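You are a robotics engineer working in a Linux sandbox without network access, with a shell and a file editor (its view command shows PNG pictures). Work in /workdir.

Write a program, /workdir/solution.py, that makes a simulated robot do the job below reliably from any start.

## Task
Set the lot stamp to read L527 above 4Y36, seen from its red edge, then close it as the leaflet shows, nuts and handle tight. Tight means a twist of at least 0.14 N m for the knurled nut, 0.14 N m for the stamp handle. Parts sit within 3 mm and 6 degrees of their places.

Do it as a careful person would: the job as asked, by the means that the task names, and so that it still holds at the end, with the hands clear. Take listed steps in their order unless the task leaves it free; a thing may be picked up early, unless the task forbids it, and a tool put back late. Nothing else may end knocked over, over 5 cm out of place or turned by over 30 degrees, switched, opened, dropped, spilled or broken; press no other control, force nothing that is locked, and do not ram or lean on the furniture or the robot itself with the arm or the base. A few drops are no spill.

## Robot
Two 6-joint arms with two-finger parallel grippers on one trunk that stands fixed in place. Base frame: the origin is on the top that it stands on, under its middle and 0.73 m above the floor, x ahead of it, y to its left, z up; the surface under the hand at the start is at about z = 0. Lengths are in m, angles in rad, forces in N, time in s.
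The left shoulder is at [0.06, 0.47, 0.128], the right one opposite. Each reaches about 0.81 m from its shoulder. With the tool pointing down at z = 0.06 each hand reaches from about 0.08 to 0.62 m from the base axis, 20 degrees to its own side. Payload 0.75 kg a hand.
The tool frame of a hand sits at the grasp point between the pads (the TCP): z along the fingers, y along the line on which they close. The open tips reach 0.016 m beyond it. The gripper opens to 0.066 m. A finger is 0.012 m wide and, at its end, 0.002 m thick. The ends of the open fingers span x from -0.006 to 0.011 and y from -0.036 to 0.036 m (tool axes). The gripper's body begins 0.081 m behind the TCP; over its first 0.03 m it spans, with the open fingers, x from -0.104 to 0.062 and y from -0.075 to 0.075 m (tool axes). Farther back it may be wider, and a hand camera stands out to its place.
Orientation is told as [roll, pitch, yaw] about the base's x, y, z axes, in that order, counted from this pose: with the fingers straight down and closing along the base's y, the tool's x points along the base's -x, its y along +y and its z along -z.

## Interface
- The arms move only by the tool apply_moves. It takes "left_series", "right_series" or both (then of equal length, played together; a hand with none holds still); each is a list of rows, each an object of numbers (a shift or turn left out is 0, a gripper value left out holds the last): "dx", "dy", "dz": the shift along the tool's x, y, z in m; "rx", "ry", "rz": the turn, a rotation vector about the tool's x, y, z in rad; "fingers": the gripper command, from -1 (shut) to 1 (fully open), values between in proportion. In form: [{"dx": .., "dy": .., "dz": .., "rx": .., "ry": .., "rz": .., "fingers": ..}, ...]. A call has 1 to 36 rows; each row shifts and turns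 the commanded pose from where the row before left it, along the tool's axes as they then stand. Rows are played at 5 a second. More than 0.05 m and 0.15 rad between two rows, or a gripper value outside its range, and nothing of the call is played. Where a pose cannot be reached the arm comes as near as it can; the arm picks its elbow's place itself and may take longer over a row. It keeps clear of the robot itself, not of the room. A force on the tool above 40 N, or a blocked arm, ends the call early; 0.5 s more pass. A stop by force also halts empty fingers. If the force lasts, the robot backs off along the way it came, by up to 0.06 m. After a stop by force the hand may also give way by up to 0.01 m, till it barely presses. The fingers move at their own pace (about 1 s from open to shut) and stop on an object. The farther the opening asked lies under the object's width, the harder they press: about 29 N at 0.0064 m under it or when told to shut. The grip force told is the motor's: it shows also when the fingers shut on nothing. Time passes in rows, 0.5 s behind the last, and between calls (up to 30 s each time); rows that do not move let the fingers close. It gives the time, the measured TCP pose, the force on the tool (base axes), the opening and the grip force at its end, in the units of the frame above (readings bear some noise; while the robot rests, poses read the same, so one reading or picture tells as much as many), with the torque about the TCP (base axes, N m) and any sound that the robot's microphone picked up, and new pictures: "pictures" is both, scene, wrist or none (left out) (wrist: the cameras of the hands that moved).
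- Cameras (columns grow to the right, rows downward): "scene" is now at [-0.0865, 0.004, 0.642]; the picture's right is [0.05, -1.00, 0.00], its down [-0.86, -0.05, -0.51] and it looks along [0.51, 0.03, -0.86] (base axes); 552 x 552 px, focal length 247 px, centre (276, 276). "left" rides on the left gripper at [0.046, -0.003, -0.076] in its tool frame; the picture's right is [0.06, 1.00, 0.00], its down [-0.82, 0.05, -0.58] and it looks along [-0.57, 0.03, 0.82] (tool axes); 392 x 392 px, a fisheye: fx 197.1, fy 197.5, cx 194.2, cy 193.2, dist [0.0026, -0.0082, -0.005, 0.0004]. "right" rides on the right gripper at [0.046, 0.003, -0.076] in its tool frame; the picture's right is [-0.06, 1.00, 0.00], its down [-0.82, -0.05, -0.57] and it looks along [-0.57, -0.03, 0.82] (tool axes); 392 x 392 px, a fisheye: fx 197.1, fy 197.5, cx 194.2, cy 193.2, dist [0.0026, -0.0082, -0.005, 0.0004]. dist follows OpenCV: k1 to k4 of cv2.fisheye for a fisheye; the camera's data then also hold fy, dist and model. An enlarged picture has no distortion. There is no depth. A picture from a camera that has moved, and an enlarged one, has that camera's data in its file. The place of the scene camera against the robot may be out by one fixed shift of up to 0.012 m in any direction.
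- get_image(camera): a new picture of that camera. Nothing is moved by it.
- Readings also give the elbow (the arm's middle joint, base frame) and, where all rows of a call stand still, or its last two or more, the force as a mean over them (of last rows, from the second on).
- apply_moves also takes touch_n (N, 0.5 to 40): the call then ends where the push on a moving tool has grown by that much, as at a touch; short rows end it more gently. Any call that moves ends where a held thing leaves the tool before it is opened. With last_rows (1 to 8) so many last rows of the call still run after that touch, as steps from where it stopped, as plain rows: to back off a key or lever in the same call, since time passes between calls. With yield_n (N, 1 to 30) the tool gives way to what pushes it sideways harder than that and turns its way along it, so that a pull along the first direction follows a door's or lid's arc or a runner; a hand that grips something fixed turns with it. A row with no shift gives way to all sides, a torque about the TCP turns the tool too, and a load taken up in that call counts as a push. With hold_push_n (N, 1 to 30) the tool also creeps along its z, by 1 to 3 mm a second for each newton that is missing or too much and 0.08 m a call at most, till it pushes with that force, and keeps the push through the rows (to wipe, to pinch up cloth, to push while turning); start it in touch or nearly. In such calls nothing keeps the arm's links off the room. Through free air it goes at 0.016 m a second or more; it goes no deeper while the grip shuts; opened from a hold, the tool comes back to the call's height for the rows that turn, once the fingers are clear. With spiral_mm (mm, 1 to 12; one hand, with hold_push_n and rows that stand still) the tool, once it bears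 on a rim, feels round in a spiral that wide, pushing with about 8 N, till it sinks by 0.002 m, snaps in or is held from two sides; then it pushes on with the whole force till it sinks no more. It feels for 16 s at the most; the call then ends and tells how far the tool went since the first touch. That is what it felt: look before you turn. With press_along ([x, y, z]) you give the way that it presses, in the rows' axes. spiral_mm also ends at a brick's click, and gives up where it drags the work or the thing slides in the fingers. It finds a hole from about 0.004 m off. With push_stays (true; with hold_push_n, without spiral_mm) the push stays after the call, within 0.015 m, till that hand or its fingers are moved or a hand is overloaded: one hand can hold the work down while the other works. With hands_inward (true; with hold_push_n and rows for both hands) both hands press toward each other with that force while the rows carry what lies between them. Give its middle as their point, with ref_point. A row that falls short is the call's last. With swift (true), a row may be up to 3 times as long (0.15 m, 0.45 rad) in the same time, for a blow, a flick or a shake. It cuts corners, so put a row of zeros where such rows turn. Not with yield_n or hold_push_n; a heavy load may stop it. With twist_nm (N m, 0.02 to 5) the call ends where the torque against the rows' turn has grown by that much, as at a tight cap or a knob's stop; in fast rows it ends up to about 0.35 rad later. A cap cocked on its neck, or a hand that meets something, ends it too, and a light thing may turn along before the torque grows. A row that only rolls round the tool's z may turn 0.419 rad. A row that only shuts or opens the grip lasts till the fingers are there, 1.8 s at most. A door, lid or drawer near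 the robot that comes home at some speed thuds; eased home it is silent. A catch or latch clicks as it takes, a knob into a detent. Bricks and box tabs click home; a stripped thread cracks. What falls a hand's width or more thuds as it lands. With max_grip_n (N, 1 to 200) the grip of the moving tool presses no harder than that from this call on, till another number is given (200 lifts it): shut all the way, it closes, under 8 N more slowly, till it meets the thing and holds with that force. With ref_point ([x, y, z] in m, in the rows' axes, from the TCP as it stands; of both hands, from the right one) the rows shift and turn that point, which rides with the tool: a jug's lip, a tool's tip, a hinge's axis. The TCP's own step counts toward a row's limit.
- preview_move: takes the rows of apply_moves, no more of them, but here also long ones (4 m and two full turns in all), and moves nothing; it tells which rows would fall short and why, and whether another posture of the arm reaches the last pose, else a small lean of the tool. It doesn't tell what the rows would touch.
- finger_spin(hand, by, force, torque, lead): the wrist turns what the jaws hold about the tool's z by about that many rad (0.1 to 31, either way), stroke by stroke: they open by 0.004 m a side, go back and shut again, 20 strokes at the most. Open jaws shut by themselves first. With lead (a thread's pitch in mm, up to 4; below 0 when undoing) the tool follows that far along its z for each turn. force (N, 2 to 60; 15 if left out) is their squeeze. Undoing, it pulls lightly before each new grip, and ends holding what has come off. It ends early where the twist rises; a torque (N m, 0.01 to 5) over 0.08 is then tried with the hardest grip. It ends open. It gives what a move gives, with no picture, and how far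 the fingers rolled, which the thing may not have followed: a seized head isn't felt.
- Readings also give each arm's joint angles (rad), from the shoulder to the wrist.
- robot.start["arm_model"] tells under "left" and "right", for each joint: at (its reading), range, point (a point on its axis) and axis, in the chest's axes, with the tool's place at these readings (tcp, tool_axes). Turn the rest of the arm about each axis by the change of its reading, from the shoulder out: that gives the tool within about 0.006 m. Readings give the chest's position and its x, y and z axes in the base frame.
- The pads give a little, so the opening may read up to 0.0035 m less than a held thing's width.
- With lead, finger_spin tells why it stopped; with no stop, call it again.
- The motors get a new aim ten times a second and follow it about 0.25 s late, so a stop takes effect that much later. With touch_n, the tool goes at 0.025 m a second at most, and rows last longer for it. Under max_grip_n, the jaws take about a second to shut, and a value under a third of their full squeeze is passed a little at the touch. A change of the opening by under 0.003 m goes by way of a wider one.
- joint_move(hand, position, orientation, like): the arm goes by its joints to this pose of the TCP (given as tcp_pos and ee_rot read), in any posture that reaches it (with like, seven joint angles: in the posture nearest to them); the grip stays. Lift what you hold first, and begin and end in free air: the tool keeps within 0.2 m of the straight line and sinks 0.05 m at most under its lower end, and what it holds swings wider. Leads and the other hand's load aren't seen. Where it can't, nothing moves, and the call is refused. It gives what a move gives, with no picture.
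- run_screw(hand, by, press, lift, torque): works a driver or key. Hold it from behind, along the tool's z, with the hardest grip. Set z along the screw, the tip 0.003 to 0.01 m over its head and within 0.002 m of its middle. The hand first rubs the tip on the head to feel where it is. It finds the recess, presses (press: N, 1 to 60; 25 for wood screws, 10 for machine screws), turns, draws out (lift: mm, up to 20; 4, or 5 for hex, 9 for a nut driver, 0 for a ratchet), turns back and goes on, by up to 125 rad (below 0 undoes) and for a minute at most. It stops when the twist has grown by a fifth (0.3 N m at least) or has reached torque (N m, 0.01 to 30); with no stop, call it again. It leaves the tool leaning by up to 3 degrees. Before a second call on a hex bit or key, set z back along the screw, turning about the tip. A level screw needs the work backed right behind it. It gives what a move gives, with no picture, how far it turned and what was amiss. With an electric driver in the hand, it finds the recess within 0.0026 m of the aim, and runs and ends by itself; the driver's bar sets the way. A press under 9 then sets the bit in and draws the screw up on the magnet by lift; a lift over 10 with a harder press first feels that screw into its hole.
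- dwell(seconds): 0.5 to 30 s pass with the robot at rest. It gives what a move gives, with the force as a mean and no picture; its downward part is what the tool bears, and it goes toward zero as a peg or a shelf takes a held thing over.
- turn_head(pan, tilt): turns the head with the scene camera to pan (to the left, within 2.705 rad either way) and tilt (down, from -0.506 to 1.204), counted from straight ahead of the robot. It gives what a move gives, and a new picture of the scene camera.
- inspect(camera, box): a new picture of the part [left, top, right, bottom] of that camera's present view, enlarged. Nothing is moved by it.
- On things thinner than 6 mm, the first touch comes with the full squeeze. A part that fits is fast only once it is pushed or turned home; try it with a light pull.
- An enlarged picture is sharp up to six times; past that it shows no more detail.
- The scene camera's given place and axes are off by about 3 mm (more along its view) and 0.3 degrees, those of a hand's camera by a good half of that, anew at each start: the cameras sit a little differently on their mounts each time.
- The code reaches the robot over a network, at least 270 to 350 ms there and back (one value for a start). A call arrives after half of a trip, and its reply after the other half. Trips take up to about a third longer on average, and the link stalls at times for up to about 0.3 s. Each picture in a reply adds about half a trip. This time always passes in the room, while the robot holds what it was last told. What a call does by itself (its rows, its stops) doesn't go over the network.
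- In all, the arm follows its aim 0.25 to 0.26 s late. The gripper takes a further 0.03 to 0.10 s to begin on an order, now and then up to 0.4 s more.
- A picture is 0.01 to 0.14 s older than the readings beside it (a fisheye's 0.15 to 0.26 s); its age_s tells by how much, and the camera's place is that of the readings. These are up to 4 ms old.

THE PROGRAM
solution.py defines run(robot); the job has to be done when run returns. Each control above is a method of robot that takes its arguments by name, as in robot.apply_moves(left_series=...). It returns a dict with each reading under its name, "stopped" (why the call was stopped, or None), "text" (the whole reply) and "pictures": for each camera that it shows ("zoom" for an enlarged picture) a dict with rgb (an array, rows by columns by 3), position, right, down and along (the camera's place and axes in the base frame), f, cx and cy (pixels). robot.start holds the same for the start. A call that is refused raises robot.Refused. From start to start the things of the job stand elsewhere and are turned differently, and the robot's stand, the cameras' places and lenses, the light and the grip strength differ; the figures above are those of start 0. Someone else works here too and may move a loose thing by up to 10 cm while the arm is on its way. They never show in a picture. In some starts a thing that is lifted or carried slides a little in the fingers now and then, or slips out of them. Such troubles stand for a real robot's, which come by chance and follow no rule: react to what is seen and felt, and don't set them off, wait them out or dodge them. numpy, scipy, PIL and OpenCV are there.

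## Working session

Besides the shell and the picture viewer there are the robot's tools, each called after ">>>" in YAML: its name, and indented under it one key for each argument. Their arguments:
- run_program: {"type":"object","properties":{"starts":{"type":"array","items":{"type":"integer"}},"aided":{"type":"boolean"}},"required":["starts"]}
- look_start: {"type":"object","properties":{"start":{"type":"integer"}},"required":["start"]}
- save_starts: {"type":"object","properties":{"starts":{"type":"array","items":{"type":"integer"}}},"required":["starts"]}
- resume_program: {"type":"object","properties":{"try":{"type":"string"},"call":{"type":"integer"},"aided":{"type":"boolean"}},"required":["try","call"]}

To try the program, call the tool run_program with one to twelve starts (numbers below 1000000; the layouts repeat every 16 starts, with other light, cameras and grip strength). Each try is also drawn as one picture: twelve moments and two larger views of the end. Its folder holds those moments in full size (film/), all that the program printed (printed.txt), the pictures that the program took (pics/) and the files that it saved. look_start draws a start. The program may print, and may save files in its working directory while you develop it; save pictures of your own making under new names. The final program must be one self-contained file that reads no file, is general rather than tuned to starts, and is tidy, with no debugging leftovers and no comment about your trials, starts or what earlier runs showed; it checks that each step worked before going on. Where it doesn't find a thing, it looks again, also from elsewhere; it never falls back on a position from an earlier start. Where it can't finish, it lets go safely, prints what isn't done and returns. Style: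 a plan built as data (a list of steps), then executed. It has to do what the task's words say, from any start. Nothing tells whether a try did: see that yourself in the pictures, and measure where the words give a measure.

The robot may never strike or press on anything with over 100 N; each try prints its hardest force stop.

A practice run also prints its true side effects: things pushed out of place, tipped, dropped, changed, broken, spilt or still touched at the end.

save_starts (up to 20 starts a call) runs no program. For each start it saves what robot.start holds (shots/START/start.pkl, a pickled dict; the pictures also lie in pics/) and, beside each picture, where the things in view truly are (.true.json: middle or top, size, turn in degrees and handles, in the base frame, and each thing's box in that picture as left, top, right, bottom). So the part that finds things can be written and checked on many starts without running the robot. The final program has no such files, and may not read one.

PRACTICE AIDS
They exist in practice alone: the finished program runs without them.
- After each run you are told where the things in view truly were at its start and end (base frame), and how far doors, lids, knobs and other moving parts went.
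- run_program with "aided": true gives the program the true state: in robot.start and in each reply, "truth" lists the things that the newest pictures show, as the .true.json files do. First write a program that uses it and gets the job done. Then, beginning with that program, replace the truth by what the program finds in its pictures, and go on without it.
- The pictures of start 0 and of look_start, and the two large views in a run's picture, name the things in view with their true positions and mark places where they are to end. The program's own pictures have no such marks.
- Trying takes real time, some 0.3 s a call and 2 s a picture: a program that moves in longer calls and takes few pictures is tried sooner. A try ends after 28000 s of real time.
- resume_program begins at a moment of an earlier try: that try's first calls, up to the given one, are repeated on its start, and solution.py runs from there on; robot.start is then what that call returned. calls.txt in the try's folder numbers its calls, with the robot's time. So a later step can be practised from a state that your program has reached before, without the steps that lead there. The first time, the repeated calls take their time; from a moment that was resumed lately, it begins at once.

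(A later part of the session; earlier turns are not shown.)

```bash
cd /workdir; cat src/e_bench.py src/e_signs.py src/f_survey.py
```

```text
# ---------------------------------------------------------------- the things on the bench

class Kind:
    """A sort of part: its shape, where it is held, and how it goes into the stamp."""

    def __init__(self, name, shape, rests, bulk, width=(), hold=(), ways=(), turns=(0,), lead_in=0, slant=0):
        self.name, self.shape = name, shape
        self.bulk = bulk                           # the share of its height at which most of it shows
        self.width = np.array(width) * MM          # across its x and y, where it is held
        self.hold = np.array(hold) * MM            # the point that goes between the fingers
        self.ways = np.array(ways) * DEG           # the directions in which the fingers may close
        self.turns = np.array(turns) * DEG         # the turns that leave it looking the same
        self.lead_in = lead_in * MM                # how high over its seat it first meets the stamp
        self.slant = slant * DEG                   # how far the hand may lean while fitting it
        self.round = len(turns) > 2
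        points = shape.points[::3]
        self.skin = np.r_[points, points[points[:, 2] < shape.low[2] + 1e-6] * [1, 1, 0]]
        self.rests = [(self.laid(rot(np.array(tilt) * DEG)), np.array(yaws) * DEG) for tilt, yaws in rests]

    def laid(self, axes):
        """The pose with these axes in which the part touches the ground."""
        return pose(-(self.skin @ axes[2]).min() * Z, axes)

    def span(self, grip):
        """The part's width between the fingers."""
        return self.width[np.abs(grip[1, :2]).argmax()]

    def grips(self, T, leans):
        """Poses of the part in the tool's axes for the ways to take it from pose T, with the hand's lean."""
        up = np.abs(T[2, :3]).argmax()
        down = -np.sign(T[2, up]) * np.eye(3)[up]
        for lean, way in itertools.product(leans, self.ways):
            across = rot(way * Z) @ X
            if abs(across @ down) < 0.01:
                along = rot(lean * across) @ down
                axes = np.stack([np.cross(across, along), across, along], axis=1)
                yield inv(pose(self.hold - axes @ PAD, axes)), abs(lean)


PAD = np.array([3.8, 0, 11]) * MM
UPRIGHT, ANY_WAY = (0, 0, 0), range(0, 360, 30)
FRAMES = Kind("frame", FRAME, [(UPRIGHT, range(0, 180, 3))], bulk=0.3)
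TYPES = Kind("type", TYPE, [(UPRIGHT, range(0, 180, 10)), ((90, 0, 0), range(0, 360, 10)),
                            ((0, 90, 0), range(0, 360, 10)), ((180, 0, 0), range(0, 180, 10))],
             bulk=0.65, width=(18, 22), hold=(0, 0, 21.5), ways=(0, 90, 180, 270), lead_in=13, slant=16)
PLATES = Kind("back plate", PLATE, [(UPRIGHT, range(0, 180, 3))],
              bulk=0.2, width=(26, 26), hold=(0, 0, 14), ways=ANY_WAY, turns=(0, 180), lead_in=19, slant=16)
NUTS = Kind("nut", NUT, [(UPRIGHT, [0]), ((0, 90, 0), range(0, 180, 12))],
            bulk=0.5, width=(22, 22), hold=(0, 0, 7.5), ways=ANY_WAY, turns=ANY_WAY, lead_in=13, slant=5)
HANDLES = Kind("handle", HANDLE, [(UPRIGHT, [0]), ((0, 82, 0), range(0, 360, 10))],
               bulk=0.55, width=(38, 38), hold=(0, 0, 41), ways=ANY_WAY, turns=ANY_WAY, lead_in=12, slant=5)


def tilt_of(T):
    return angle_between(T[:3, 2], Z)


class Thing:
    """A part as last seen. Once it is fitted, seat is its pose in the frame's axes."""

    def __init__(self, kind, T, sign=None):
        self.kind, self.shape, self.sign = kind, kind.shape, sign
        self.seat = None
        self.place(T)

    def __str__(self):
        return f"{self.kind.name} {self.sign}" if self.sign else self.kind.name

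    def place(self, T):
        """Note a new pose; a round thing that lies is given the one with its y axis level."""
        if self.kind.round and 40 * DEG < tilt_of(T) < 140 * DEG:
            level = unit(np.cross(Z, T[:3, 2]))
            T = pose(T[:3, 3], np.stack([np.cross(level, T[:3, 2]), level, T[:3, 2]], axis=1))
        self.pose = T

    @property
    def middle(self):
        return carry(self.pose, self.shape.middle)


class Bench:
    """All that is known to stand on the bench."""

    def __init__(self):
        self.things, self.boards, self.fixtures = [], [], [(MAST, np.eye(4))]
        self.frame = None

    def bodies(self, skip=()):
        return [(thing.shape, thing.pose) for thing in self.things if thing not in skip]

    def bodies_near(self, point, skip=(), reach=0.17):
        return [(shape, T) for shape, T in self.bodies(skip) if norm(T[:3, 3] - point) < reach]

    @property
    def stamp(self):
        return [self.frame] + [thing for thing in self.things if thing.seat is not None]

    def move_stamp(self, T):
        self.frame.pose = T
        for thing in self.stamp[1:]:
            thing.pose = T @ thing.seat

    def room(self, points, skip=(), most=0.04):
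        """How far each point lies from everything that stands on the bench, up to most."""
        room = np.full(len(points), most)
        for shape, T in self.bodies(skip) + [body for body in self.boards + self.fixtures if body[0] not in skip]:
            corners = carry(T, shape.corners)
            near = np.all((points > corners.min(0) - most) & (points < corners.max(0) + most), axis=1)
            if near.any():
                room[near] = np.minimum(room[near], shape.distance(carry(inv(T), points[near])))
        return room

    def floor_at(self, point, skip=()):
        """The height of whatever a thing at this place would rest on."""
        column = np.c_[np.tile(point[:2], (41, 1)), np.arange(41) * MM]
        return column[self.room(column, skip) < 0.5 * MM, 2].max(initial=0)

    def height_near(self, points, skip=(), reach=0.14):
        """The top of the tallest loose thing that stands, or may have been moved, under some points."""
        return max([0.04] + [carry(T, shape.corners)[:, 2].max() for shape, T in self.bodies(skip)
                             if norm(points[:, :2] - T[:2, 3]).min() < reach + shape.high[0]])


# ---------------------------------------------------------------- telling the parts in a picture

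SIGN_ART = {"L5274Y": """
    .##+........ .+########.. ...+####+... .#########+. ......###+.. ##+......##+
    .##+........ .+########.. ..########.. .#########+. .....+###+.. +##.....+##+
    .##+........ .+##........ .+##+..+##+. .......+##+. .....####+.. .##+....##+.
    .##+........ .+##........ .+##....##+. .......+#+.. ....##+##+.. .+##+..+##..
    .##+........ .+##........ ........##+. ......+##... ...+#+.##+.. ..##+..##+..
    .##+........ .+#######+.. .......+##.. ......##+... ...##..##+.. ..+##+###...
    .##+........ .+########.. ......+##+.. .....+##.... ..##+..##+.. ...+####+...
    .##+........ .+++...+##+. .....+##+... .....##+.... .+#+...##+.. ....###+....
    .##+........ ........###. ....###+.... ....+##..... .##....##+.. ....+##+....
    .##+........ ........###. ...###+..... ....##+..... +##########+ ....+##.....
    .##+........ .+++....###. ..###+...... ...+##+..... +##########+ ....+##.....
    .###........ .###+..+##+. .+##+....... ...+##...... ......+##+.. ....+##.....
    .##########+ .+########.. .#########+. ...###...... .......##+.. ....+##.....
    .##########+ ..+#####+... .##########. ...###...... .......##+.. ....+##.....
""", "3689M": """
    ...#####+... ...+####+... ..+######... ..+#####+... ............
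    ..########.. ..+#######.. .+###++###.. .+###+###+.. ###.....+##+
    .###...+##.. ..##+..+##+. .###...+##.. .###...###.. ###+....###+
    .+++...+##+. .+##........ .###...+##+. .##+....##+. ####....###+
    .......+##.. .+##........ .+##...+##.. .##+....##+. ##+#...+#+#+
    ......+##+.. .##+.+##+... ..###++##+.. .##+...+##+. ##+#+..##+#+
    ....+###+... .#########.. ...#####+... .###+..###+. ##.#+..#++#+
    ....+####+.. .###+..+##+. .+##+.+###.. ..########+. ##.##.+#.+#+
    .......+##+. .###....###. .##+....##+. ...+##+.##+. ##.+#+##.+#+
    ........##+. .###....###. .##+....##+. ........##+. ##..###+.+#+
    .##+....##+. .+##....###. .##+....##+. ..++...+##.. ##..###..+#+
    .###...+##+. ..##+..+##+. .###...+##+. .+##..+##+.. ##..+##..+#+
    .+########.. ..+#######.. .+#######+.. ..#######... ++...+....+.
    ..+#####+... ...+####+... ...+####+... ...+###+.... ............
"""}


def sign_template(rows):
    """An underlined sign as printed on a type's back, at two pixels to the millimetre."""
    ink = np.pad([[".+#".index(mark) for mark in row] for row in rows + [mark * 12 for mark in "..+#"]], [(1,), (2,)])
    return -cv2.GaussianBlur(cv2.resize(ink.astype(np.float32), None, fx=2, fy=2), (0, 0), 0.7)


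SIGNS = {sign: sign_template(art.split()[i::len(signs)]) for signs, art in SIGN_ART.items()
         for i, sign in enumerate(signs)}
LEGIBLE = 0.75


def read_sign(view, T):
    """How well the back of a type matches a sign, that sign, and the pose in which it reads upright."""
    if unit(view.eye - T[:3, 3]) @ T[:3, 2] < 0.35:
        return 0, None, T
    back = np.dstack(np.broadcast_arrays(np.arange(-9.75, 10, 0.5), np.arange(11.75, -12, -0.5)[:, None], 28)) * MM
    readings = []
    for turn in np.arange(4) * 90 * DEG:
        turned = T @ flat([0, 0, 0], turn)
        face = cv2.GaussianBlur(view.colours(carry(turned, back)).mean(-1), (0, 0), 0.7)
        face /= cv2.blur(cv2.morphologyEx(face, cv2.MORPH_CLOSE, np.ones((11, 11))), (5, 5)) + 1
        for sign, template in SIGNS.items():
            _, score, _, (column, row) = cv2.minMaxLoc(cv2.matchTemplate(face, template, cv2.TM_CCOEFF_NORMED))
            readings.append((score, sign, turned @ pose(np.array([column - 4, 4 - row, 0]) * 0.5 * MM)))
    return max(readings, key=lambda reading: reading[0])


def spread_in(axes, shifts, turns):
    """A covariance of poses, from standard deviations in millimetres and degrees along some axes."""
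    root = np.kron(np.eye(2), axes[:3, :3]) * np.r_[np.array(shifts) * MM, np.array(turns) * DEG]
    return root @ root.T


def at_rest(height=1.0, lean=0.3):
    return spread_in(np.eye(3), (4, 4, height), (lean, lean, 5))


def measure(view, shape, guesses, reach, spread, others=(), keep=2):
    """The best fit of a shape near any of the guessed poses."""
    wide = max(4, 1.2 * MM * view.scale(carry(guesses[0], shape.middle)))
    fits = [refine(view, shape, T, spread, others, wide) for _, T in sweep(view, shape, guesses, reach, others, keep)]
    fit = max(fits, key=lambda fit: fit.match, default=Fit(guesses[0]))
    return refine(view, shape, fit.pose, spread, others) if fit.match else fit


def recognise(view, kind, pixel, floor, reach, spread, others=()):
    """The part of some kind that shows near a pixel, in whichever way it rests, and how sure that is."""
    found = []
    for rest, yaws in kind.rests:
        top = carry(rest, kind.shape.middle) * [1, 1, 0] + carry(rest, kind.shape.corners)[:, 2].max() * kind.bulk * Z
        there = view.ground(pixel, floor + top[2])
        guesses = [flat(there, yaw) @ pose(-top) @ rest for yaw in yaws]
        fit = measure(view, kind.shape, guesses, reach, spread, others, keep=3)
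        score, sign, T = read_sign(view, fit.pose) if kind is TYPES else (0, None, None)
        if score > LEGIBLE:
            fit = refine(view, TYPE, T, spread, others)
            found.append((Thing(kind, fit.pose, sign), fit.match + score))
            if tilt_of(T) < 20 * DEG and fit.match > GOOD_MATCH[TYPE]:
                break
        else:
            found.append((Thing(kind, fit.pose), fit.match))
    return max(found, key=lambda entry: entry[1])


# ---------------------------------------------------------------- the view from the head

BENCH_LOW, BENCH_HIGH = np.array([-0.08, -0.74]), np.array([0.80, 0.74])
OVERHEAD_SCALE = 1800


def lens_matrix(picture):
    return np.array([[picture["f"], 0, picture["cx"] - 0.5], [0, picture["f"], picture["cy"] - 0.5], [0, 0, 1]])


def overhead(robot):
    """Enlarged pictures of the whole bench, joined into one as if the head looked straight down."""
    wide = robot.turn_head(pan=0, tilt=0.95)["pictures"]["scene"]
    camera = pose(wide["position"], np.stack([-Y, -X, -Z], axis=1))
    cy, cx = (BENCH_HIGH - camera[:2, 3]) * OVERHEAD_SCALE
    height, width = ((BENCH_HIGH - BENCH_LOW) * OVERHEAD_SCALE).astype(int)
    joined = dict(f=camera[2, 3] * OVERHEAD_SCALE, cx=cx, cy=cy)

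    def warped(picture, image, how=cv2.INTER_CUBIC):
        turn = camera[:3, :3].T @ camera_pose(picture)[:3, :3]
        return cv2.warpPerspective(image, lens_matrix(joined) @ turn @ np.linalg.inv(lens_matrix(picture)),
                                   (width, height), flags=how)

    backdrop = warped(wide, wide["rgb"])
    joined["rgb"] = backdrop.astype(np.float32)
    size = len(wide["rgb"])
    spots = np.array([(x, y, 0) for x in np.arange(-0.04, 0.79, 0.02) for y in np.arange(-0.68, 0.69, 0.02)
                      if x > 0.12 or abs(y) < 0.42])
    pixels = View(wide, camera_pose(wide)).project(spots).clip(0, size - 1)
    stride = size // 6 - 2
    for corner in np.unique((pixels - pixels.min(0)) // stride, axis=0) * stride + pixels.min(0):
        left, top = np.minimum(corner, size - size // 6).astype(int).tolist()
        tile = robot.inspect(camera="scene", box=[left, top, left + size // 6, top + size // 6])["pictures"]["zoom"]
        inside = warped(tile, np.pad(np.ones((size - 6, size - 6), np.uint8), 3), cv2.INTER_NEAREST) > 0
        colours = warped(tile, tile["rgb"])[inside]
        joined["rgb"][inside] = colours * (backdrop[inside].mean(0) / colours.mean(0))
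    return View(joined, camera)


class Survey:
    """One look over the bench. Warmth is a colour scale: 0 on the bench top, -1 on grey, over 0 on wood and brass."""

    def __init__(self, view, shoulders):
        self.view = view
        logs = np.log(cv2.GaussianBlur(view.rgb, (0, 0), 1.3) + 4)
        height, width = view.clear.shape
        middle = np.s_[height // 4::8, width // 6:-width // 6:8]
        red, green, blue = np.moveaxis(logs, -1, 0)
        warmth, redness = (tint - np.median(tint[middle]) for tint in (red - blue, red - green))
        grey = -np.percentile(warmth[middle], 5)
        self.warmth, self.redness = warmth / grey, redness / grey
        self.tint = View(dict(rgb=np.dstack([100 * np.exp(self.warmth.clip(-1, 0.6)) - 30] * 3), f=view.f,
                              cx=view.centre[0] + 0.5, cy=view.centre[1] + 0.5), view.camera, blur=1.5)
        self.place_camera(shoulders)
        self.top = self.bench_top()
        stump = MAST.points[MAST.points[:, 2] < 0.06]
        self.open = (self.top > 0) & ~self.silhouette(np.r_[stump, stump - 0.3 * X])
        for shoulder in shoulders:
            for part in (ARM_BASE.points[:, 2] < 0.01, norm(ARM_BASE.points[:, :2]) < 0.1):
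                self.open &= ~self.silhouette(ARM_BASE.points[part] + shoulder * [1, 1, 0])

    def place_camera(self, shoulders):
        """Mend the camera's given place by the arms' foot plates, which stand where the shoulders are."""
        feet = Lines([ARM_FOOT * [1, np.sign(y), 1] + [x, y, 0] for x, y, _ in shoulders], spacing=4)
        spread = spread_in(np.eye(3), (10, 10, 8), (0.05, 0.05, 0.4))
        fit = measure(self.tint, feet, [pose(z * MM * Z) for z in (0, -5, 5, -10, 10)], 0.025, spread)
        if fit.match > 0.5:
            self.view.camera = self.tint.camera = inv(fit.pose) @ self.view.camera

    def bench_top(self):
        _, labels, stats, _ = cv2.connectedComponentsWithStats(np.uint8(self.share(self.warmth > -0.3, 25) > 0.97))
        top = np.zeros(labels.shape, np.uint8)
        largest = np.uint8(labels == 1 + stats[1:, cv2.CC_STAT_AREA].argmax())
        cv2.fillConvexPoly(top, cv2.convexHull(cv2.findNonZero(largest)), 1)
        return np.uint8(self.share(top, 18) > 0.01)

    @staticmethod
    def share(mask, size):
        """The share of a mask within squares of some millimetres."""
        return cv2.blur(np.float32(mask), (int(size * MM * OVERHEAD_SCALE) | 1,) * 2)

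    def patches(self, mask, size, least, apart):
        """The pixels round which a mask is densest, the best first."""
        density = self.share(self.share(mask & self.open, size), size / 3)
        for _ in range(30):
            _, best, _, pixel = cv2.minMaxLoc(density)
            if best < least:
                break
            yield np.array(pixel, float)
            cv2.circle(density, pixel, int(apart * MM * OVERHEAD_SCALE), 0, -1)

    def silhouette(self, points, margin=0):
        mask = np.zeros(self.top.shape, np.uint8)
        hull = cv2.convexHull(np.rint(self.view.project(points)).astype(np.int32))
        cv2.fillConvexPoly(mask, hull, 1)
        cv2.polylines(mask, [hull], True, 1, 2 * margin + 1)
        return mask > 0

    def bare(self, covered):
        """The part of a white or grey thing's silhouette in which nothing warmer shows."""
        return covered & (self.warmth < np.percentile(self.warmth[covered], 25) + 0.25)

    def outlined(self, shape, point, reach):
        """Fit a flat outline that stands about square to the robot."""
        guesses = [flat(point * [1, 1, 0], yaw * DEG) for yaw in sorted(np.arange(-15, 16, 1.5), key=abs)]
        return measure(self.tint, shape, guesses, reach, at_rest(0.1, 0.02), keep=3)

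    def fixtures(self):
        """The wall behind the bench and the leaflet, whose drawings are left out of the picture from here on."""
        far_edge = self.view.ground(np.array([self.top.shape[1] / 2, self.top.any(1).argmax()]), 0)
        found = [(WALL, pose(far_edge))]
        for pixel in itertools.islice(self.patches(self.warmth < -0.5, 180, 0.7, 200), 1):
            fit = self.outlined(LEAFLET_FOOT, self.view.ground(pixel, 0) - 0.1 * X, 0.22)
            fit = self.outlined(LEAFLET_FOOT, fit.pose[:3, 3], 0.02)
            if fit.match > 0.4:
                found.append((LEAFLET, fit.pose @ LEAFLET_LEAN))
                sheet = self.silhouette(carry(fit.pose @ LEAFLET_LEAN, LEAFLET.corners[:4]), 2)
                self.open &= ~self.bare(sheet) & (self.share(sheet, 50) < 0.999)
        return found

    def boards(self):
        fits = [self.outlined(BOARD, self.view.ground(pixel, 0), 0.06)
                for pixel in itertools.islice(self.patches(self.warmth > 0.12, 270, 0.35, 260), 2)]
        boards = [fit.pose for fit in fits if fit.match > 0.3]
        boards.sort(key=lambda T: -measure(self.view, RAILS, [T], 0.003, at_rest(0.1, 0.02)).match)
        return [(BOARD, T) for T in boards] + [(RAILS, T) for T in boards[:1]]

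    def find(self, kind, pixel, reach, bench):
        """Recognise a part at the height of what lies under it."""
        loose = [thing for thing in bench.things if thing.kind in (TYPES, NUTS, HANDLES) and thing.seat is None]
        floor = bench.floor_at(self.view.ground(pixel, 0.004 + kind.bulk * kind.shape.high[2]), loose + [RAILS])
        spread = at_rest(4, 4) if kind is PLATES else at_rest(0.5)
        return recognise(self.view, kind, pixel, floor * (kind is not FRAMES), reach, spread)

    def red_edge(self, T):
        strip = np.c_[np.linspace(-70, 70, 30), np.full(30, -44.5), np.full(30, 13)] * MM
        return np.mean(sample(self.redness, self.view.project(carry(T, strip))) > 0.3)

    def greys(self):
        return itertools.islice(self.patches(self.warmth < -0.6, 75, 0.5, 85), 4)

    def frame(self, bench):
        fits = []
        for pixel in self.greys():
            T = self.find(FRAMES, pixel, 0.05, bench)[0].pose
            for turned in (T, T @ flat([0, -2.9 * MM, 0], np.pi)):
                fitted = [(thing.shape, turned @ thing.seat) for thing in bench.stamp[1:]]
                fit = measure(self.view, FRAME, [turned], 0.005, at_rest(0.5), fitted)
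                if fit.match > 0.35 and self.red_edge(fit.pose) > 0.25:
                    fits.append(fit)
        return max(fits, key=lambda fit: fit.match).pose if fits else None

    def marks(self, kind):
        """Where a kind's colour shows; the size and density of its patches; how far off their middle it may be."""
        if kind is PLATES:
            return self.warmth < -0.6, 70, 0.5, 0.05
        if kind is HANDLES:
            return (self.redness > 0.25) & (self.redness > 0.3 * self.warmth), 30, 0.6, 0.025
        if kind is NUTS:
            return (self.warmth > 0.65) & (self.redness < 0.5 * self.warmth), 18, 0.25, 0.012
        return self.warmth < -0.3, 17, 0.5, 0.018

    def parts(self, kind, bench):
        """The parts of one kind, apart from the things already on the bench, the surest first."""
        colour, size, least, reach = self.marks(kind)
        free = np.ones(self.top.shape, bool)
        for thing in bench.things:
            covered = self.silhouette(carry(thing.pose, thing.shape.points), 3)
            free &= ~(self.bare(covered) if thing.kind in (FRAMES, PLATES) and kind is not PLATES else covered)
        parts = []
        for _ in range(2):
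            found = [self.find(kind, pixel, reach, bench) for pixel in self.patches(free & colour, size, least, 1.3 * size)]
            for thing, sureness in sorted(found, key=lambda entry: -entry[1]):
                points = carry(thing.pose, thing.shape.points)
                covered = self.silhouette(points)
                if (sureness > GOOD_MATCH[kind.shape] and bench.room(thing.middle[None])[0] > 0
                        and (colour & free)[covered].mean() > 0.6 * least):
                    thing.sure = sureness
                    parts.append(thing)
                    free &= ~covered
                    self.view.blank(points, 2) if kind is not PLATES else None
        return parts
```

```bash
cd /workdir; cat src/g_hand.py src/h_job.py; echo ------; cat dev/e3.py; echo -----; cat dev/e6.py; echo ----; cat dev/e7.py
```

```text
# ---------------------------------------------------------------- what one hand can do

SIDE_ROOM = 7 * MM
GOOD_MATCH = {FRAME: 0.4, TYPE: 0.38, PLATE: 0.38, NUT: 0.33, HANDLE: 0.25, STUD: 0.3}


class Hand(Arm):
    """An arm that knows the bench and what it holds; grip is the held thing's pose in the tool's axes."""

    def __init__(self, robot, name, bench):
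        super().__init__(robot, name)
        self.bench = bench
        self.held, self.grip = None, None
        bench.fixtures.append((ARM_BASE, pose(self.links.shoulder * [1, 1, 0])))

    # -- getting about

    @staticmethod
    @functools.lru_cache(None)
    def hull(opening_mm):
        """Points on the hand, and the room that each of them should be left."""
        heights = [16, 12, 8, 4, 0, -5, -11, -18, -26, -34, -42, -56, -68]
        points = np.concatenate(Fingers(opening_mm * MM).skin(heights) + [PALM.points])
        return points, np.interp(points[:, 2], [-0.08, 0.016], [4 * MM, 1 * MM])

    def room_at(self, T, opening, skip=(), load=False):
        points, wanted = self.hull(round(opening / MM))
        if load and self.held:
            skin = carry(self.grip, self.held.kind.skin)
            points, wanted = np.r_[points, skin], np.r_[wanted, np.zeros(len(skin))]
        points = carry(T, points)
        return np.min(np.minimum(self.bench.room(points, (self.held, *skip)), points[:, 2]) - wanted)

    def lifted(self, T, floor):
        """T raised till the hand and its load are above a floor, and drawn in till it is in reach."""
        points = self.hull(round(self.opening / MM))[0]
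        if self.held:
            points = np.r_[points, carry(self.grip, self.held.kind.skin)]
        T = raised(T, max(0, floor - carry(T, points)[:, 2].min()))
        inward = rot(self.bearing(carry(T, self.links.wrist)) * Z) @ -X
        return pose(inward * 1.2 * max(0, 0.008 - self.links.slack(T))) @ T

    def arc(self, start, end, draw_in):
        """Poses that swing round the shoulder, with the wrist's joints turning evenly."""
        q0, q1 = self.links.rough(start), self.links.rough(end)
        polar = np.array([[norm((T[:3, 3] - self.links.shoulder)[:2]), self.bearing(T[:3, 3]), T[2, 3]]
                          for T in (start, end)])
        turn = np.abs(q1 - q0)
        count = int(max((norm(gap(end, start)[:3]) + draw_in) / 0.025, (turn[0] + turn[3:].max()) / 0.12)) + 2
        poses = []
        for share in np.interp(np.arange(1, count + 1), [0, 1, count - 1, count], [0, 0.4 / count, 1 - 0.4 / count, 1]):
            radius, bearing, z = polar[0] + share * (polar[1] - polar[0])
            radius -= min(draw_in, max(0, radius - 0.25)) * np.sin(np.pi * share) ** 0.5
            position = self.links.shoulder * [1, 1, 0] + radius * rot(bearing * Z) @ X + z * Z
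            poses.append(pose(position, self.links.forward(q0 + share * (q1 - q0))[:3, :3]))
        return poses

    def ways_to(self, target):
        start = self.tool
        if norm(gap(target, start)[:2]) < 0.03 and np.abs(self.joints_for(target) - self.q).max() < 0.7:
            yield self.line(target)
        under = np.array([T[:3, 3] for T in self.arc(start, target, 0)])
        for extra, draw_in in itertools.product((0.015, 0.05, 0.12), (0, 0.08, 0.18)):
            floor = self.bench.height_near(under, [self.held]) + extra
            up, over = self.lifted(start, floor), self.lifted(target, floor)
            across = [self.lifted(T, floor) for T in self.arc(up, over, draw_in)]
            yield self.line(up, 0.02) + across + self.line(target, start=over)

    def travel(self, target, opening=None):
        """Go to a pose over whatever stands between."""
        widest = max(self.opening, opening or 0)
        wanted = min([8 * MM] + [self.room_at(T, widest, load=True) - MM for T in (self.tool, target)])
        for poses in self.ways_to(target):
            if all(self.reaches(T, 0.1) and self.room_at(T, widest, load=True) > wanted for T in poses[2:]):
                return self.follow(poses, opening=opening, rest=2)
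        raise Setback(f"the {self.name} hand found no free way")

    def park(self, place=(0.22, 0.55, 0.3)):
        position = np.array(place) * [1, np.sign(self.links.shoulder[1]), 1]
        if norm(self.tool[:3, 3] - position) > 0.04:
            self.travel(pointing(position, 0))

    def align(self, target, within=0.3 * MM):
        """Bring the held thing's foot to a pose, closely in the level directions."""
        self.settle(target @ inv(self.grip), tries=2)
        for _ in range(8):
            now = self.tool @ self.grip
            miss = gap(target, now)
            if norm(miss[:2]) < within and abs(miss[5]) * self.held.shape.high[0] < 0.6 * within:
                break
            self.trim(now[:3, 3], 0.8 * miss)

    # -- looking

    def look_round(self, shape, T, reach):
        points = carry(T, shape.points[::5])
        return self.look(np.concatenate([points + reach * way for way in (X, -X, Y, -Y)]))

    def examine(self, thing, reach, turn):
        """Measure a thing at rest that should be within reach and turn of where it was last seen."""
        view = self.look_round(thing.shape, thing.pose, reach)
        step = 3 * MM / norm(thing.shape.high - thing.shape.middle) / 2
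        count = 0 if thing.kind.round and tilt_of(thing.pose) < 0.3 else int(turn / step)
        guesses = [pose(thing.middle, rot(k * step * Z)) @ pose(-thing.middle) @ thing.pose
                   for k in sorted(range(-count, count + 1), key=abs)]
        lean = 3 if thing.kind is PLATES else 0.3
        fit = measure(view, thing.shape, guesses, reach, spread_in(np.eye(3), (3, 3, 1), (lean, lean, 5)),
                      self.hiding(thing))
        if fit.match < GOOD_MATCH[thing.shape] or fit.count < 30:
            raise Setback(f"the {thing} is not where it was")
        thing.place(fit.pose)
        return view

    def hiding(self, thing):
        if self.held:
            self.held.pose = self.tool @ self.grip
        return self.bench.bodies_near(thing.middle, [thing])

    def examine_held(self):
        """Measure how the held thing sits in the fingers, in which it may have slid."""
        self.check_hold()
        kind = self.held.kind
        view = self.look_round(kind.shape, self.tool @ self.grip, 5 * MM)
        spread = spread_in(self.tool, (2, 0.5, 1), (1.5, 3, 1.5))
        slides = [pose(PAD + drop * MM * Z, rot(lean * DEG * Y)) @ pose(-PAD) @ self.grip
                  for lean in (0, -8, 8, -18, 18) for drop in (0, 5)]
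        fit = measure(view, kind.shape, [self.tool @ grip for grip in slides], 6 * MM, spread)
        if fit.match < 0.8 * GOOD_MATCH[kind.shape]:
            raise Setback(f"the {self.held} sits badly in the fingers")
        self.grip = inv(self.tool) @ fit.pose

    # -- taking and leaving

    def check_hold(self):
        if self.opening < self.held.kind.span(self.grip) - 5 * MM:
            thing, self.held = self.held, None
            raise Setback(f"the {thing} is not in the fingers")

    def pick(self, thing, grip, side_room=SIDE_ROOM):
        """Take a thing so that it has the given pose in the tool's axes, and lift it clear."""
        span = thing.kind.span(grip)
        depth = 16 * MM - carry(grip, thing.shape.points)[:, 2].min()

        def backed(distance):
            return thing.pose @ inv(grip) @ pose(-distance * Z)

        self.travel(self.lifted(backed(depth + 0.035), 0), opening=span + 2 * side_room)
        self.examine(thing, 0.016, 20 * DEG)
        self.go(backed(depth + 0.007), rest=2)
        self.examine(thing, 0.004, 0)
        self.settle(backed(depth + 0.007), within=0.2 * side_room, tries=2)
        self.go(backed(0), step=0.008)
        self.settle(backed(0), within=0.7 * MM)
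        if norm(gap(backed(0), self.tool)[:3]) > 3.5 * MM:
            raise Setback(f"the fingers did not get round the {thing}")
        self.set_fingers(0)
        self.held, self.grip = thing, inv(self.tool) @ thing.pose
        self.grip[1, 3] -= carry(self.grip, thing.kind.hold)[1]
        self.check_hold()
        if self.opening > span + 2.5 * MM:
            raise Setback(f"the {thing} is askew between the fingers")
        self.friction.forget(0.005)
        self.go(self.lifted(raised(self.tool, 0.02), 0), step=0.008)

    def let_go(self, side_room=5 * MM, back=0.035):
        if self.held:
            self.held.place(self.tool @ self.grip)
        self.held = None
        self.set_fingers(self.opening + 2 * side_room)
        self.go(self.lifted(self.tool @ pose(-back * Z), 0), step=0.008)

    def set_down(self, T):
        self.travel(self.lifted(raised(T, 0.025) @ inv(self.grip), 0))
        self.examine_held()
        self.go(raised(T, 0.005) @ inv(self.grip), step=0.008)
        self.go(raised(T, -0.002) @ inv(self.grip), step=0.003, free=False)
        thing = self.held
        self.let_go()
        thing.place(np.c_[T[:, :3], np.r_[thing.pose[:2, 3], T[2:, 3]]])


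# ---------------------------------------------------------------- the job

VIEWPOINTS = [(0.24, 0, 0, 0), (0.19, 70, 0, 0), (0.22, 140, 20, 40), (0.23, 30, 25, -70),
              (0.26, 0, 30, 0), (0.23, -30, 25, 70), (0.22, -140, 20, -40), (0.19, -70, 0, 0)]


def calibrate(hand, spread):
    """Look at the frame from several sides to learn how far the arm's readings are out."""
    frame = hand.bench.frame
    prior, sightings, fingers_seen = frame.pose, [], False
    bearing = hand.bearing(frame.middle)
    for distance, yaw, lean, side in VIEWPOINTS:
        leans = [rot(bearing * Z) @ (lean * rot(side * DEG * Z) @ -Y - out * Y) * DEG for out in (0, 10, 20, 30)]
        poses = [hand.lifted(hand.viewing(frame.middle, distance, bearing + yaw * DEG, v), 0.085) for v in leans]
        poses = [T for T in poses if hand.reaches(T) and hand.room_at(T, FULL_OPENING) > 0.025]
        if not poses:
            continue
        hand.travel(poses[0], opening=FULL_OPENING)
        fingers_seen = fingers_seen or hand.find_fingers()
        reach, turn = (0.045, 9) if len(sightings) < 2 else (0.012, 3)
        view = hand.look_round(FRAME, frame.pose, reach / 2)
        guesses = [frame.pose @ flat([0, 0, 0], a * DEG) for a in sorted(range(-turn, turn + 1, 3), key=abs)]
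        fit = measure(view, FRAME, guesses, reach, [0.02] * 3 + [0.1] * 3, hand.hiding(frame))
        if fit.match > 0.5 and fit.count > 150:
            sightings.append((hand.q, view.camera, fit))
            frame.pose, misfit = hand.calibrate(sightings, prior, spread)
            if misfit > 2.5:
                raise Setback("the frame has moved")
    if len(sightings) < 4:
        raise Setback(f"the {hand.name} hand's camera did not find the frame")
    hand.calibrated = True
------
def choose(h,thing,goals):
    best=None
    for grip,lean in thing.kind.grips(thing.pose,[0]):
        T=thing.pose@inv(grip);o=thing.kind.span(grip)+.014
        if not h.reaches(T) or (thing.kind is TYPES and o<.035):continue
        room=h.room_at(T,o,[thing])
        for G in goals:
            E=G@inv(grip)
            if not h.reaches(E) or h.room_at(raised(E,.02),o-.004,[thing])<0:continue
            c=abs(h.links.rough(T)[5])*.5+abs(h.links.rough(E)[5])-1000*min(room,0)
            if best is None or c<best[0]:best=(c,grip,G)
    return best[1:]
def fit(h,thing,seat,base):
    B=h.bench;k=thing.kind;print('==',thing)
    grip,G=choose(h,thing,[B.frame.pose@seat@flat([0,0,0],a) for a in k.turns]);seat=inv(B.frame.pose)@G
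    h.pick(thing,grip);tell(h);print('   grip',show6(gap(h.grip,grip)))
    T=raised(G,k.lead_in+.03)@inv(h.grip)
    if k is PLATES:T=raised(T,.02)@pose([-.06,0,0])
    h.travel(h.lifted(T,0));h.examine_held();print('   grip',show6(gap(h.grip,grip)))
    h.examine(base,.008,0);B.move_stamp(base.pose@inv(base.seat) if base.seat is not None else base.pose)
    G=B.frame.pose@seat
    if k is NUTS:
        v=h.look_round(STUD,G,.008);G=measure(v,STUD,[G],.0015,spread_in(np.eye(3),(.6,.6,.1),(.1,.1,.1)),[(NUT,h.tool@h.grip)]).pose
    h.go(raised(G,k.lead_in+.004)@inv(h.grip),step=.008)
    for i in range(5):
        n=LOG.n;h.align(raised(G,k.lead_in+.002));print('   aligned',LOG.n-n,show6(gap(h.tool@h.grip,G)))
        h.go(raised(h.tool,-.008),step=.003,free=False);e=gap(h.tool@h.grip,G);print('   down',show6(e));tell(h)
        if e[2]<k.lead_in-.004 or k.round:break
    if k.round:
        for by,tq in ((6,None),(31,.2),(31,.2),(31,.2)):
            q=h.q;r=h.robot.finger_spin(hand=h.name,by=by,lead=1.,**({'torque':tq} if tq else {}));h.take(r);h.lose_command();print('   spin',h.q-q,show6(gap(h.tool@h.grip,G)));tell(h,k.name,'frame')
            if 'twist' in ' '.join(extra(r)) or 'tight' in ' '.join(extra(r)):break
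    else:
        h.go(raised(G,-.002)@inv(h.grip),step=.003,free=False);print('   seat',show6(gap(h.tool@h.grip,G)));tell(h,'frame')
    h.let_go();thing.seat=seat;thing.pose=G;h.send([],rest=1)
    try:h.examine(thing,.006,0)
    except Setback as e:print(e)
@logged
def run(robot):
    B=Bench();L=Hand(robot,'left',B);R=Hand(robot,'right',B)
    L.park();R.park();fill(B,things_of(robot.turn_head(pan=0,tilt=.95)))
    for h,sp in ((L,[.003,.003,.0005,.001,.001,.005]),(R,[.002,.002,.0005,.001,.001,.004])):
        F=B.frame.pose;calibrate(h,sp);print(h.offsets/DEG,show6(gap(h.seen_mount,h.read_mount)),show6(gap(h.mount,h.read_mount)),show6(gap(B.frame.pose,F)));h.park()
    get=lambda k,s=None:[t for t in B.things if t.kind is k and t.sign==s and t.seat is None][0]
    def attempt(h,*a):
        try:fit(h,*a)
        except Setback as e:
            print('SETBACK',e);h.let_go()
    for s,(x,y) in zip('L5274Y36',POCKETS): attempt(L,get(TYPES,s),pose([x*MM,y*MM,0]),B.frame)
    L.park();plate=get(PLATES);attempt(R,plate,pose([0,0,.028]),B.frame)
    for x,y in STUDS: attempt(R,get(NUTS),pose([x*MM,0,.034]),plate)
    attempt(R,get(HANDLES),pose([0,0,.048]),plate);R.park()
-----
def choose(h,thing,goals):
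    best=None
    for grip,lean in thing.kind.grips(thing.pose,[0]):
        T=thing.pose@inv(grip)
        if not h.reaches(T):continue
        for G in goals:
            E=G@inv(grip)
            if not h.reaches(E) or h.room_at(raised(E,.02),.03,[thing])<0:continue
            c=abs(h.links.rough(T)[5])*.5+abs(h.links.rough(E)[5])
            if best is None or c<best[0]:best=(c,grip,G)
    return best[1:]
def upright(h,thing,roll):
    k=thing.kind;p=carry(thing.pose,k.hold)
    return pointing(p,h.bearing(p)+roll*np.sign(h.links.jacobian(h.q)[5,5]))@pose(-k.pad)
def rolls(h,thing):
    a=np.arange(-2.6,2.61,.13);ok=[h.reaches(upright(h,thing,r),.1) and h.room_at(upright(h,thing,r),.05,[t for t in h.bench.things if t.kind is not HANDLES or t is thing])>.004 for r in a]
    lab,n=ndimage.label(ok);return max((a[lab==i+1] for i in range(n)),key=len)
def rep(h,tag,*names):
    r=h.reply;print('   ',tag,LOG.n,'t%.0f q5 %.3f lag %.3f'%(r['time'],h.q[5],h.links.inverse(h.command)[5]-h.q[5]),carry(h.tool,NUTS.pad)/MM,'o%.1f'%(h.opening/MM),r['right_force'],'M',r['right_wrist_torque'][2],[(t['name'][6:9],t['centre'][2],t['yaw'],t['tilt']) for t in things_of(r) if any(n in t['name'] for n in names) and t['centre'][2]>.02],extra(r))
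def regrip(h,thing,R):
    k=thing.kind
    h.set_fingers(k.width[0]+.012);h.held=None
    back=np.arange(h.q[5],R[0],-.14)
    h.follow([upright(h,thing,r) for r in np.r_[back,R[0]]],rest=2)
    z=thing.pose[2,3]
    try:h.examine(thing,.003,0)
    except Setback as e:print(e)
    thing.pose=pose([*thing.pose[:2,3],z])
    h.settle(upright(h,thing,R[0]),within=.0005);h.set_fingers(0);rep(h,'grip',k.name,'frame','plate')
def stroke(h,thing,R,press,**o):
    q=h.q[5]
    try:h.follow([raised(upright(h,thing,r),-press) for r in R[1:]],free=False,rest=2,**o);stop=False
    except Setback as e:print(e);stop=True
    rep(h,'turn',thing.kind.name,'frame','plate');thing.pose=raised(thing.pose,-(h.q[5]-q)/2/np.pi*MM)
    return h.q[5]-q,stop
def probe(h,thing,limit,step=.08):
    for i in range(30):
        if h.q[5]>2.7:regrip(h,thing,rolls(h,thing))
        h.follow([raised(upright(h,thing,h.q[5]+step),-.004)],free=False,rest=4);rep(h,'probe',thing.kind.name,'frame','plate')
        if h.reply['right_wrist_torque'][2]>limit:break
def start(h,thing,seat,plate):
    k=thing.kind;print('==',thing)
    grip,G=choose(h,thing,[plate.pose@seat@flat([0,0,0],a) for a in k.turns]);seat=inv(plate.pose)@G
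    h.pick(thing,grip);tell(h)
    T=raised(G,k.lead_in+.02)@inv(h.grip)@pose([-.012-.012*(k is HANDLES),0,0])
    h.travel(h.lifted(T,0));h.examine_held();print('   grip',show6(gap(h.grip,grip)))
    h.examine(plate,.008,0);plate.pose=flat([*plate.pose[:2,3],.028],yaw_of(plate.pose));G=plate.pose@seat
    v=h.look_round(PLATE,plate.pose,.004);plate.pose=measure(v,PLATE,[plate.pose],.003,spread_in(np.eye(3),(2,2,.3),(.1,.1,2)),h.hiding(plate)).pose;G=plate.pose@seat
    if k is NUTS:
        v=h.look_round(STUD,G,.008);G=measure(v,STUD,[G],.0015,spread_in(np.eye(3),(.6,.6,.1),(.1,.1,.1)),[(NUT,h.tool@h.grip)]).pose
    print('G',G[:3,3]/MM)
    h.go(raised(G,k.lead_in+.006)@inv(h.grip),step=.008)
    for i in range(6):
        n=LOG.n;h.align(raised(G,k.lead_in+.003));print('   aligned',LOG.n-n,show6(gap(h.tool@h.grip,G)))
        h.go(raised(h.tool,-.009),step=.003,free=False);e=gap(h.tool@h.grip,G);print('   down',show6(e));rep(h,'down',k.name)
        if e[2]<k.lead_in-.0025:break
    h.go(raised(G,.003)@inv(h.grip),step=.003,free=False);print('   seat',LOG.n,show6(gap(h.tool@h.grip,G)));rep(h,'seat',k.name)
    thing.pose=pose(G[:3,3]+.0065*Z)
def run_down(h,thing,total):
    R=rolls(h,thing);print('rolls',R[[0,-1]]);done=0
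    for i in range(18):
        regrip(h,thing,R)
        by,stop=stroke(h,thing,R[R<=R[0]+total-done+.1],.002,twist_nm=.08);done+=by
        if i<2:
            z=h.tool[2,3];h.go(raised(h.tool,.005),step=.003,free=False);print('pull',(h.tool[2,3]-z)/MM);rep(h,'pull',thing.kind.name)
        if stop or done>total-.2:break
    print('done',done/2/np.pi)
def again(h,thing,limit):
    print('== again');R=rolls(h,thing);h.travel(raised(upright(h,thing,R[0]),.03),opening=.034);z=thing.pose[2,3];h.examine(thing,.006,0);thing.pose=pose([*thing.pose[:2,3],z])
    h.go(upright(h,thing,R[0]),step=.008);regrip(h,thing,R)
    for i in range(4):
        if stroke(h,thing,np.arange(R[0],R[-1],.06),.002,twist_nm=.08)[1]:break
        regrip(h,thing,R)
    probe(h,thing,limit);h.let_go()
@logged
def run(robot):
    resumed(robot);B=Bench();L=Hand(robot,'left',B);R=Hand(robot,'right',B);reset(R)
    R.offsets=np.array([-0.17,0.19,0.43,-0.79,0.9,-3.02])*DEG;R.mount=nudged(R.read_mount,np.r_[np.array([1.77,-1.32,-2.02])*MM,np.array([-0.09,-0.19,-0.01])*DEG])
    plate=Thing(PLATES,flat([.1705,-.0295,.028],117*DEG));n1=Thing(NUTS,pose([.2763,-.3188,.0065]));n2=Thing(NUTS,pose([.350,-.192,.0065]));hd=Thing(HANDLES,pose([.292,-.435,.007]))
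    B.things=[plate,n1,n2,hd];R.examine(plate,.008,.05)
    start(R,n1,pose([-.062,0,.006]),plate);run_down(R,n1,5.75*2*np.pi);R.let_go()
    start(R,n2,pose([.062,0,.006]),plate);run_down(R,n2,60);probe(R,n2,.17);R.let_go()
    again(R,n1,.28);again(R,n2,.28)
    start(R,hd,pose([0,0,.02]),plate);run_down(R,hd,70);probe(R,hd,.28);R.let_go();R.park()
----
@logged
def run(robot):
    B=Bench();L=Hand(robot,'left',B);R=Hand(robot,'right',B)
    for h in (L,R):
        T=h.reading;h.take(robot.joint_move(hand=h.name,position=T[:3,3].tolist(),orientation=Rotation.from_matrix(T[:3,:3]@DOWN).as_euler('xyz').tolist()));h.command=T
        h.go(h.lifted(h.tool,.28));h.park()
    overhead(robot)
```

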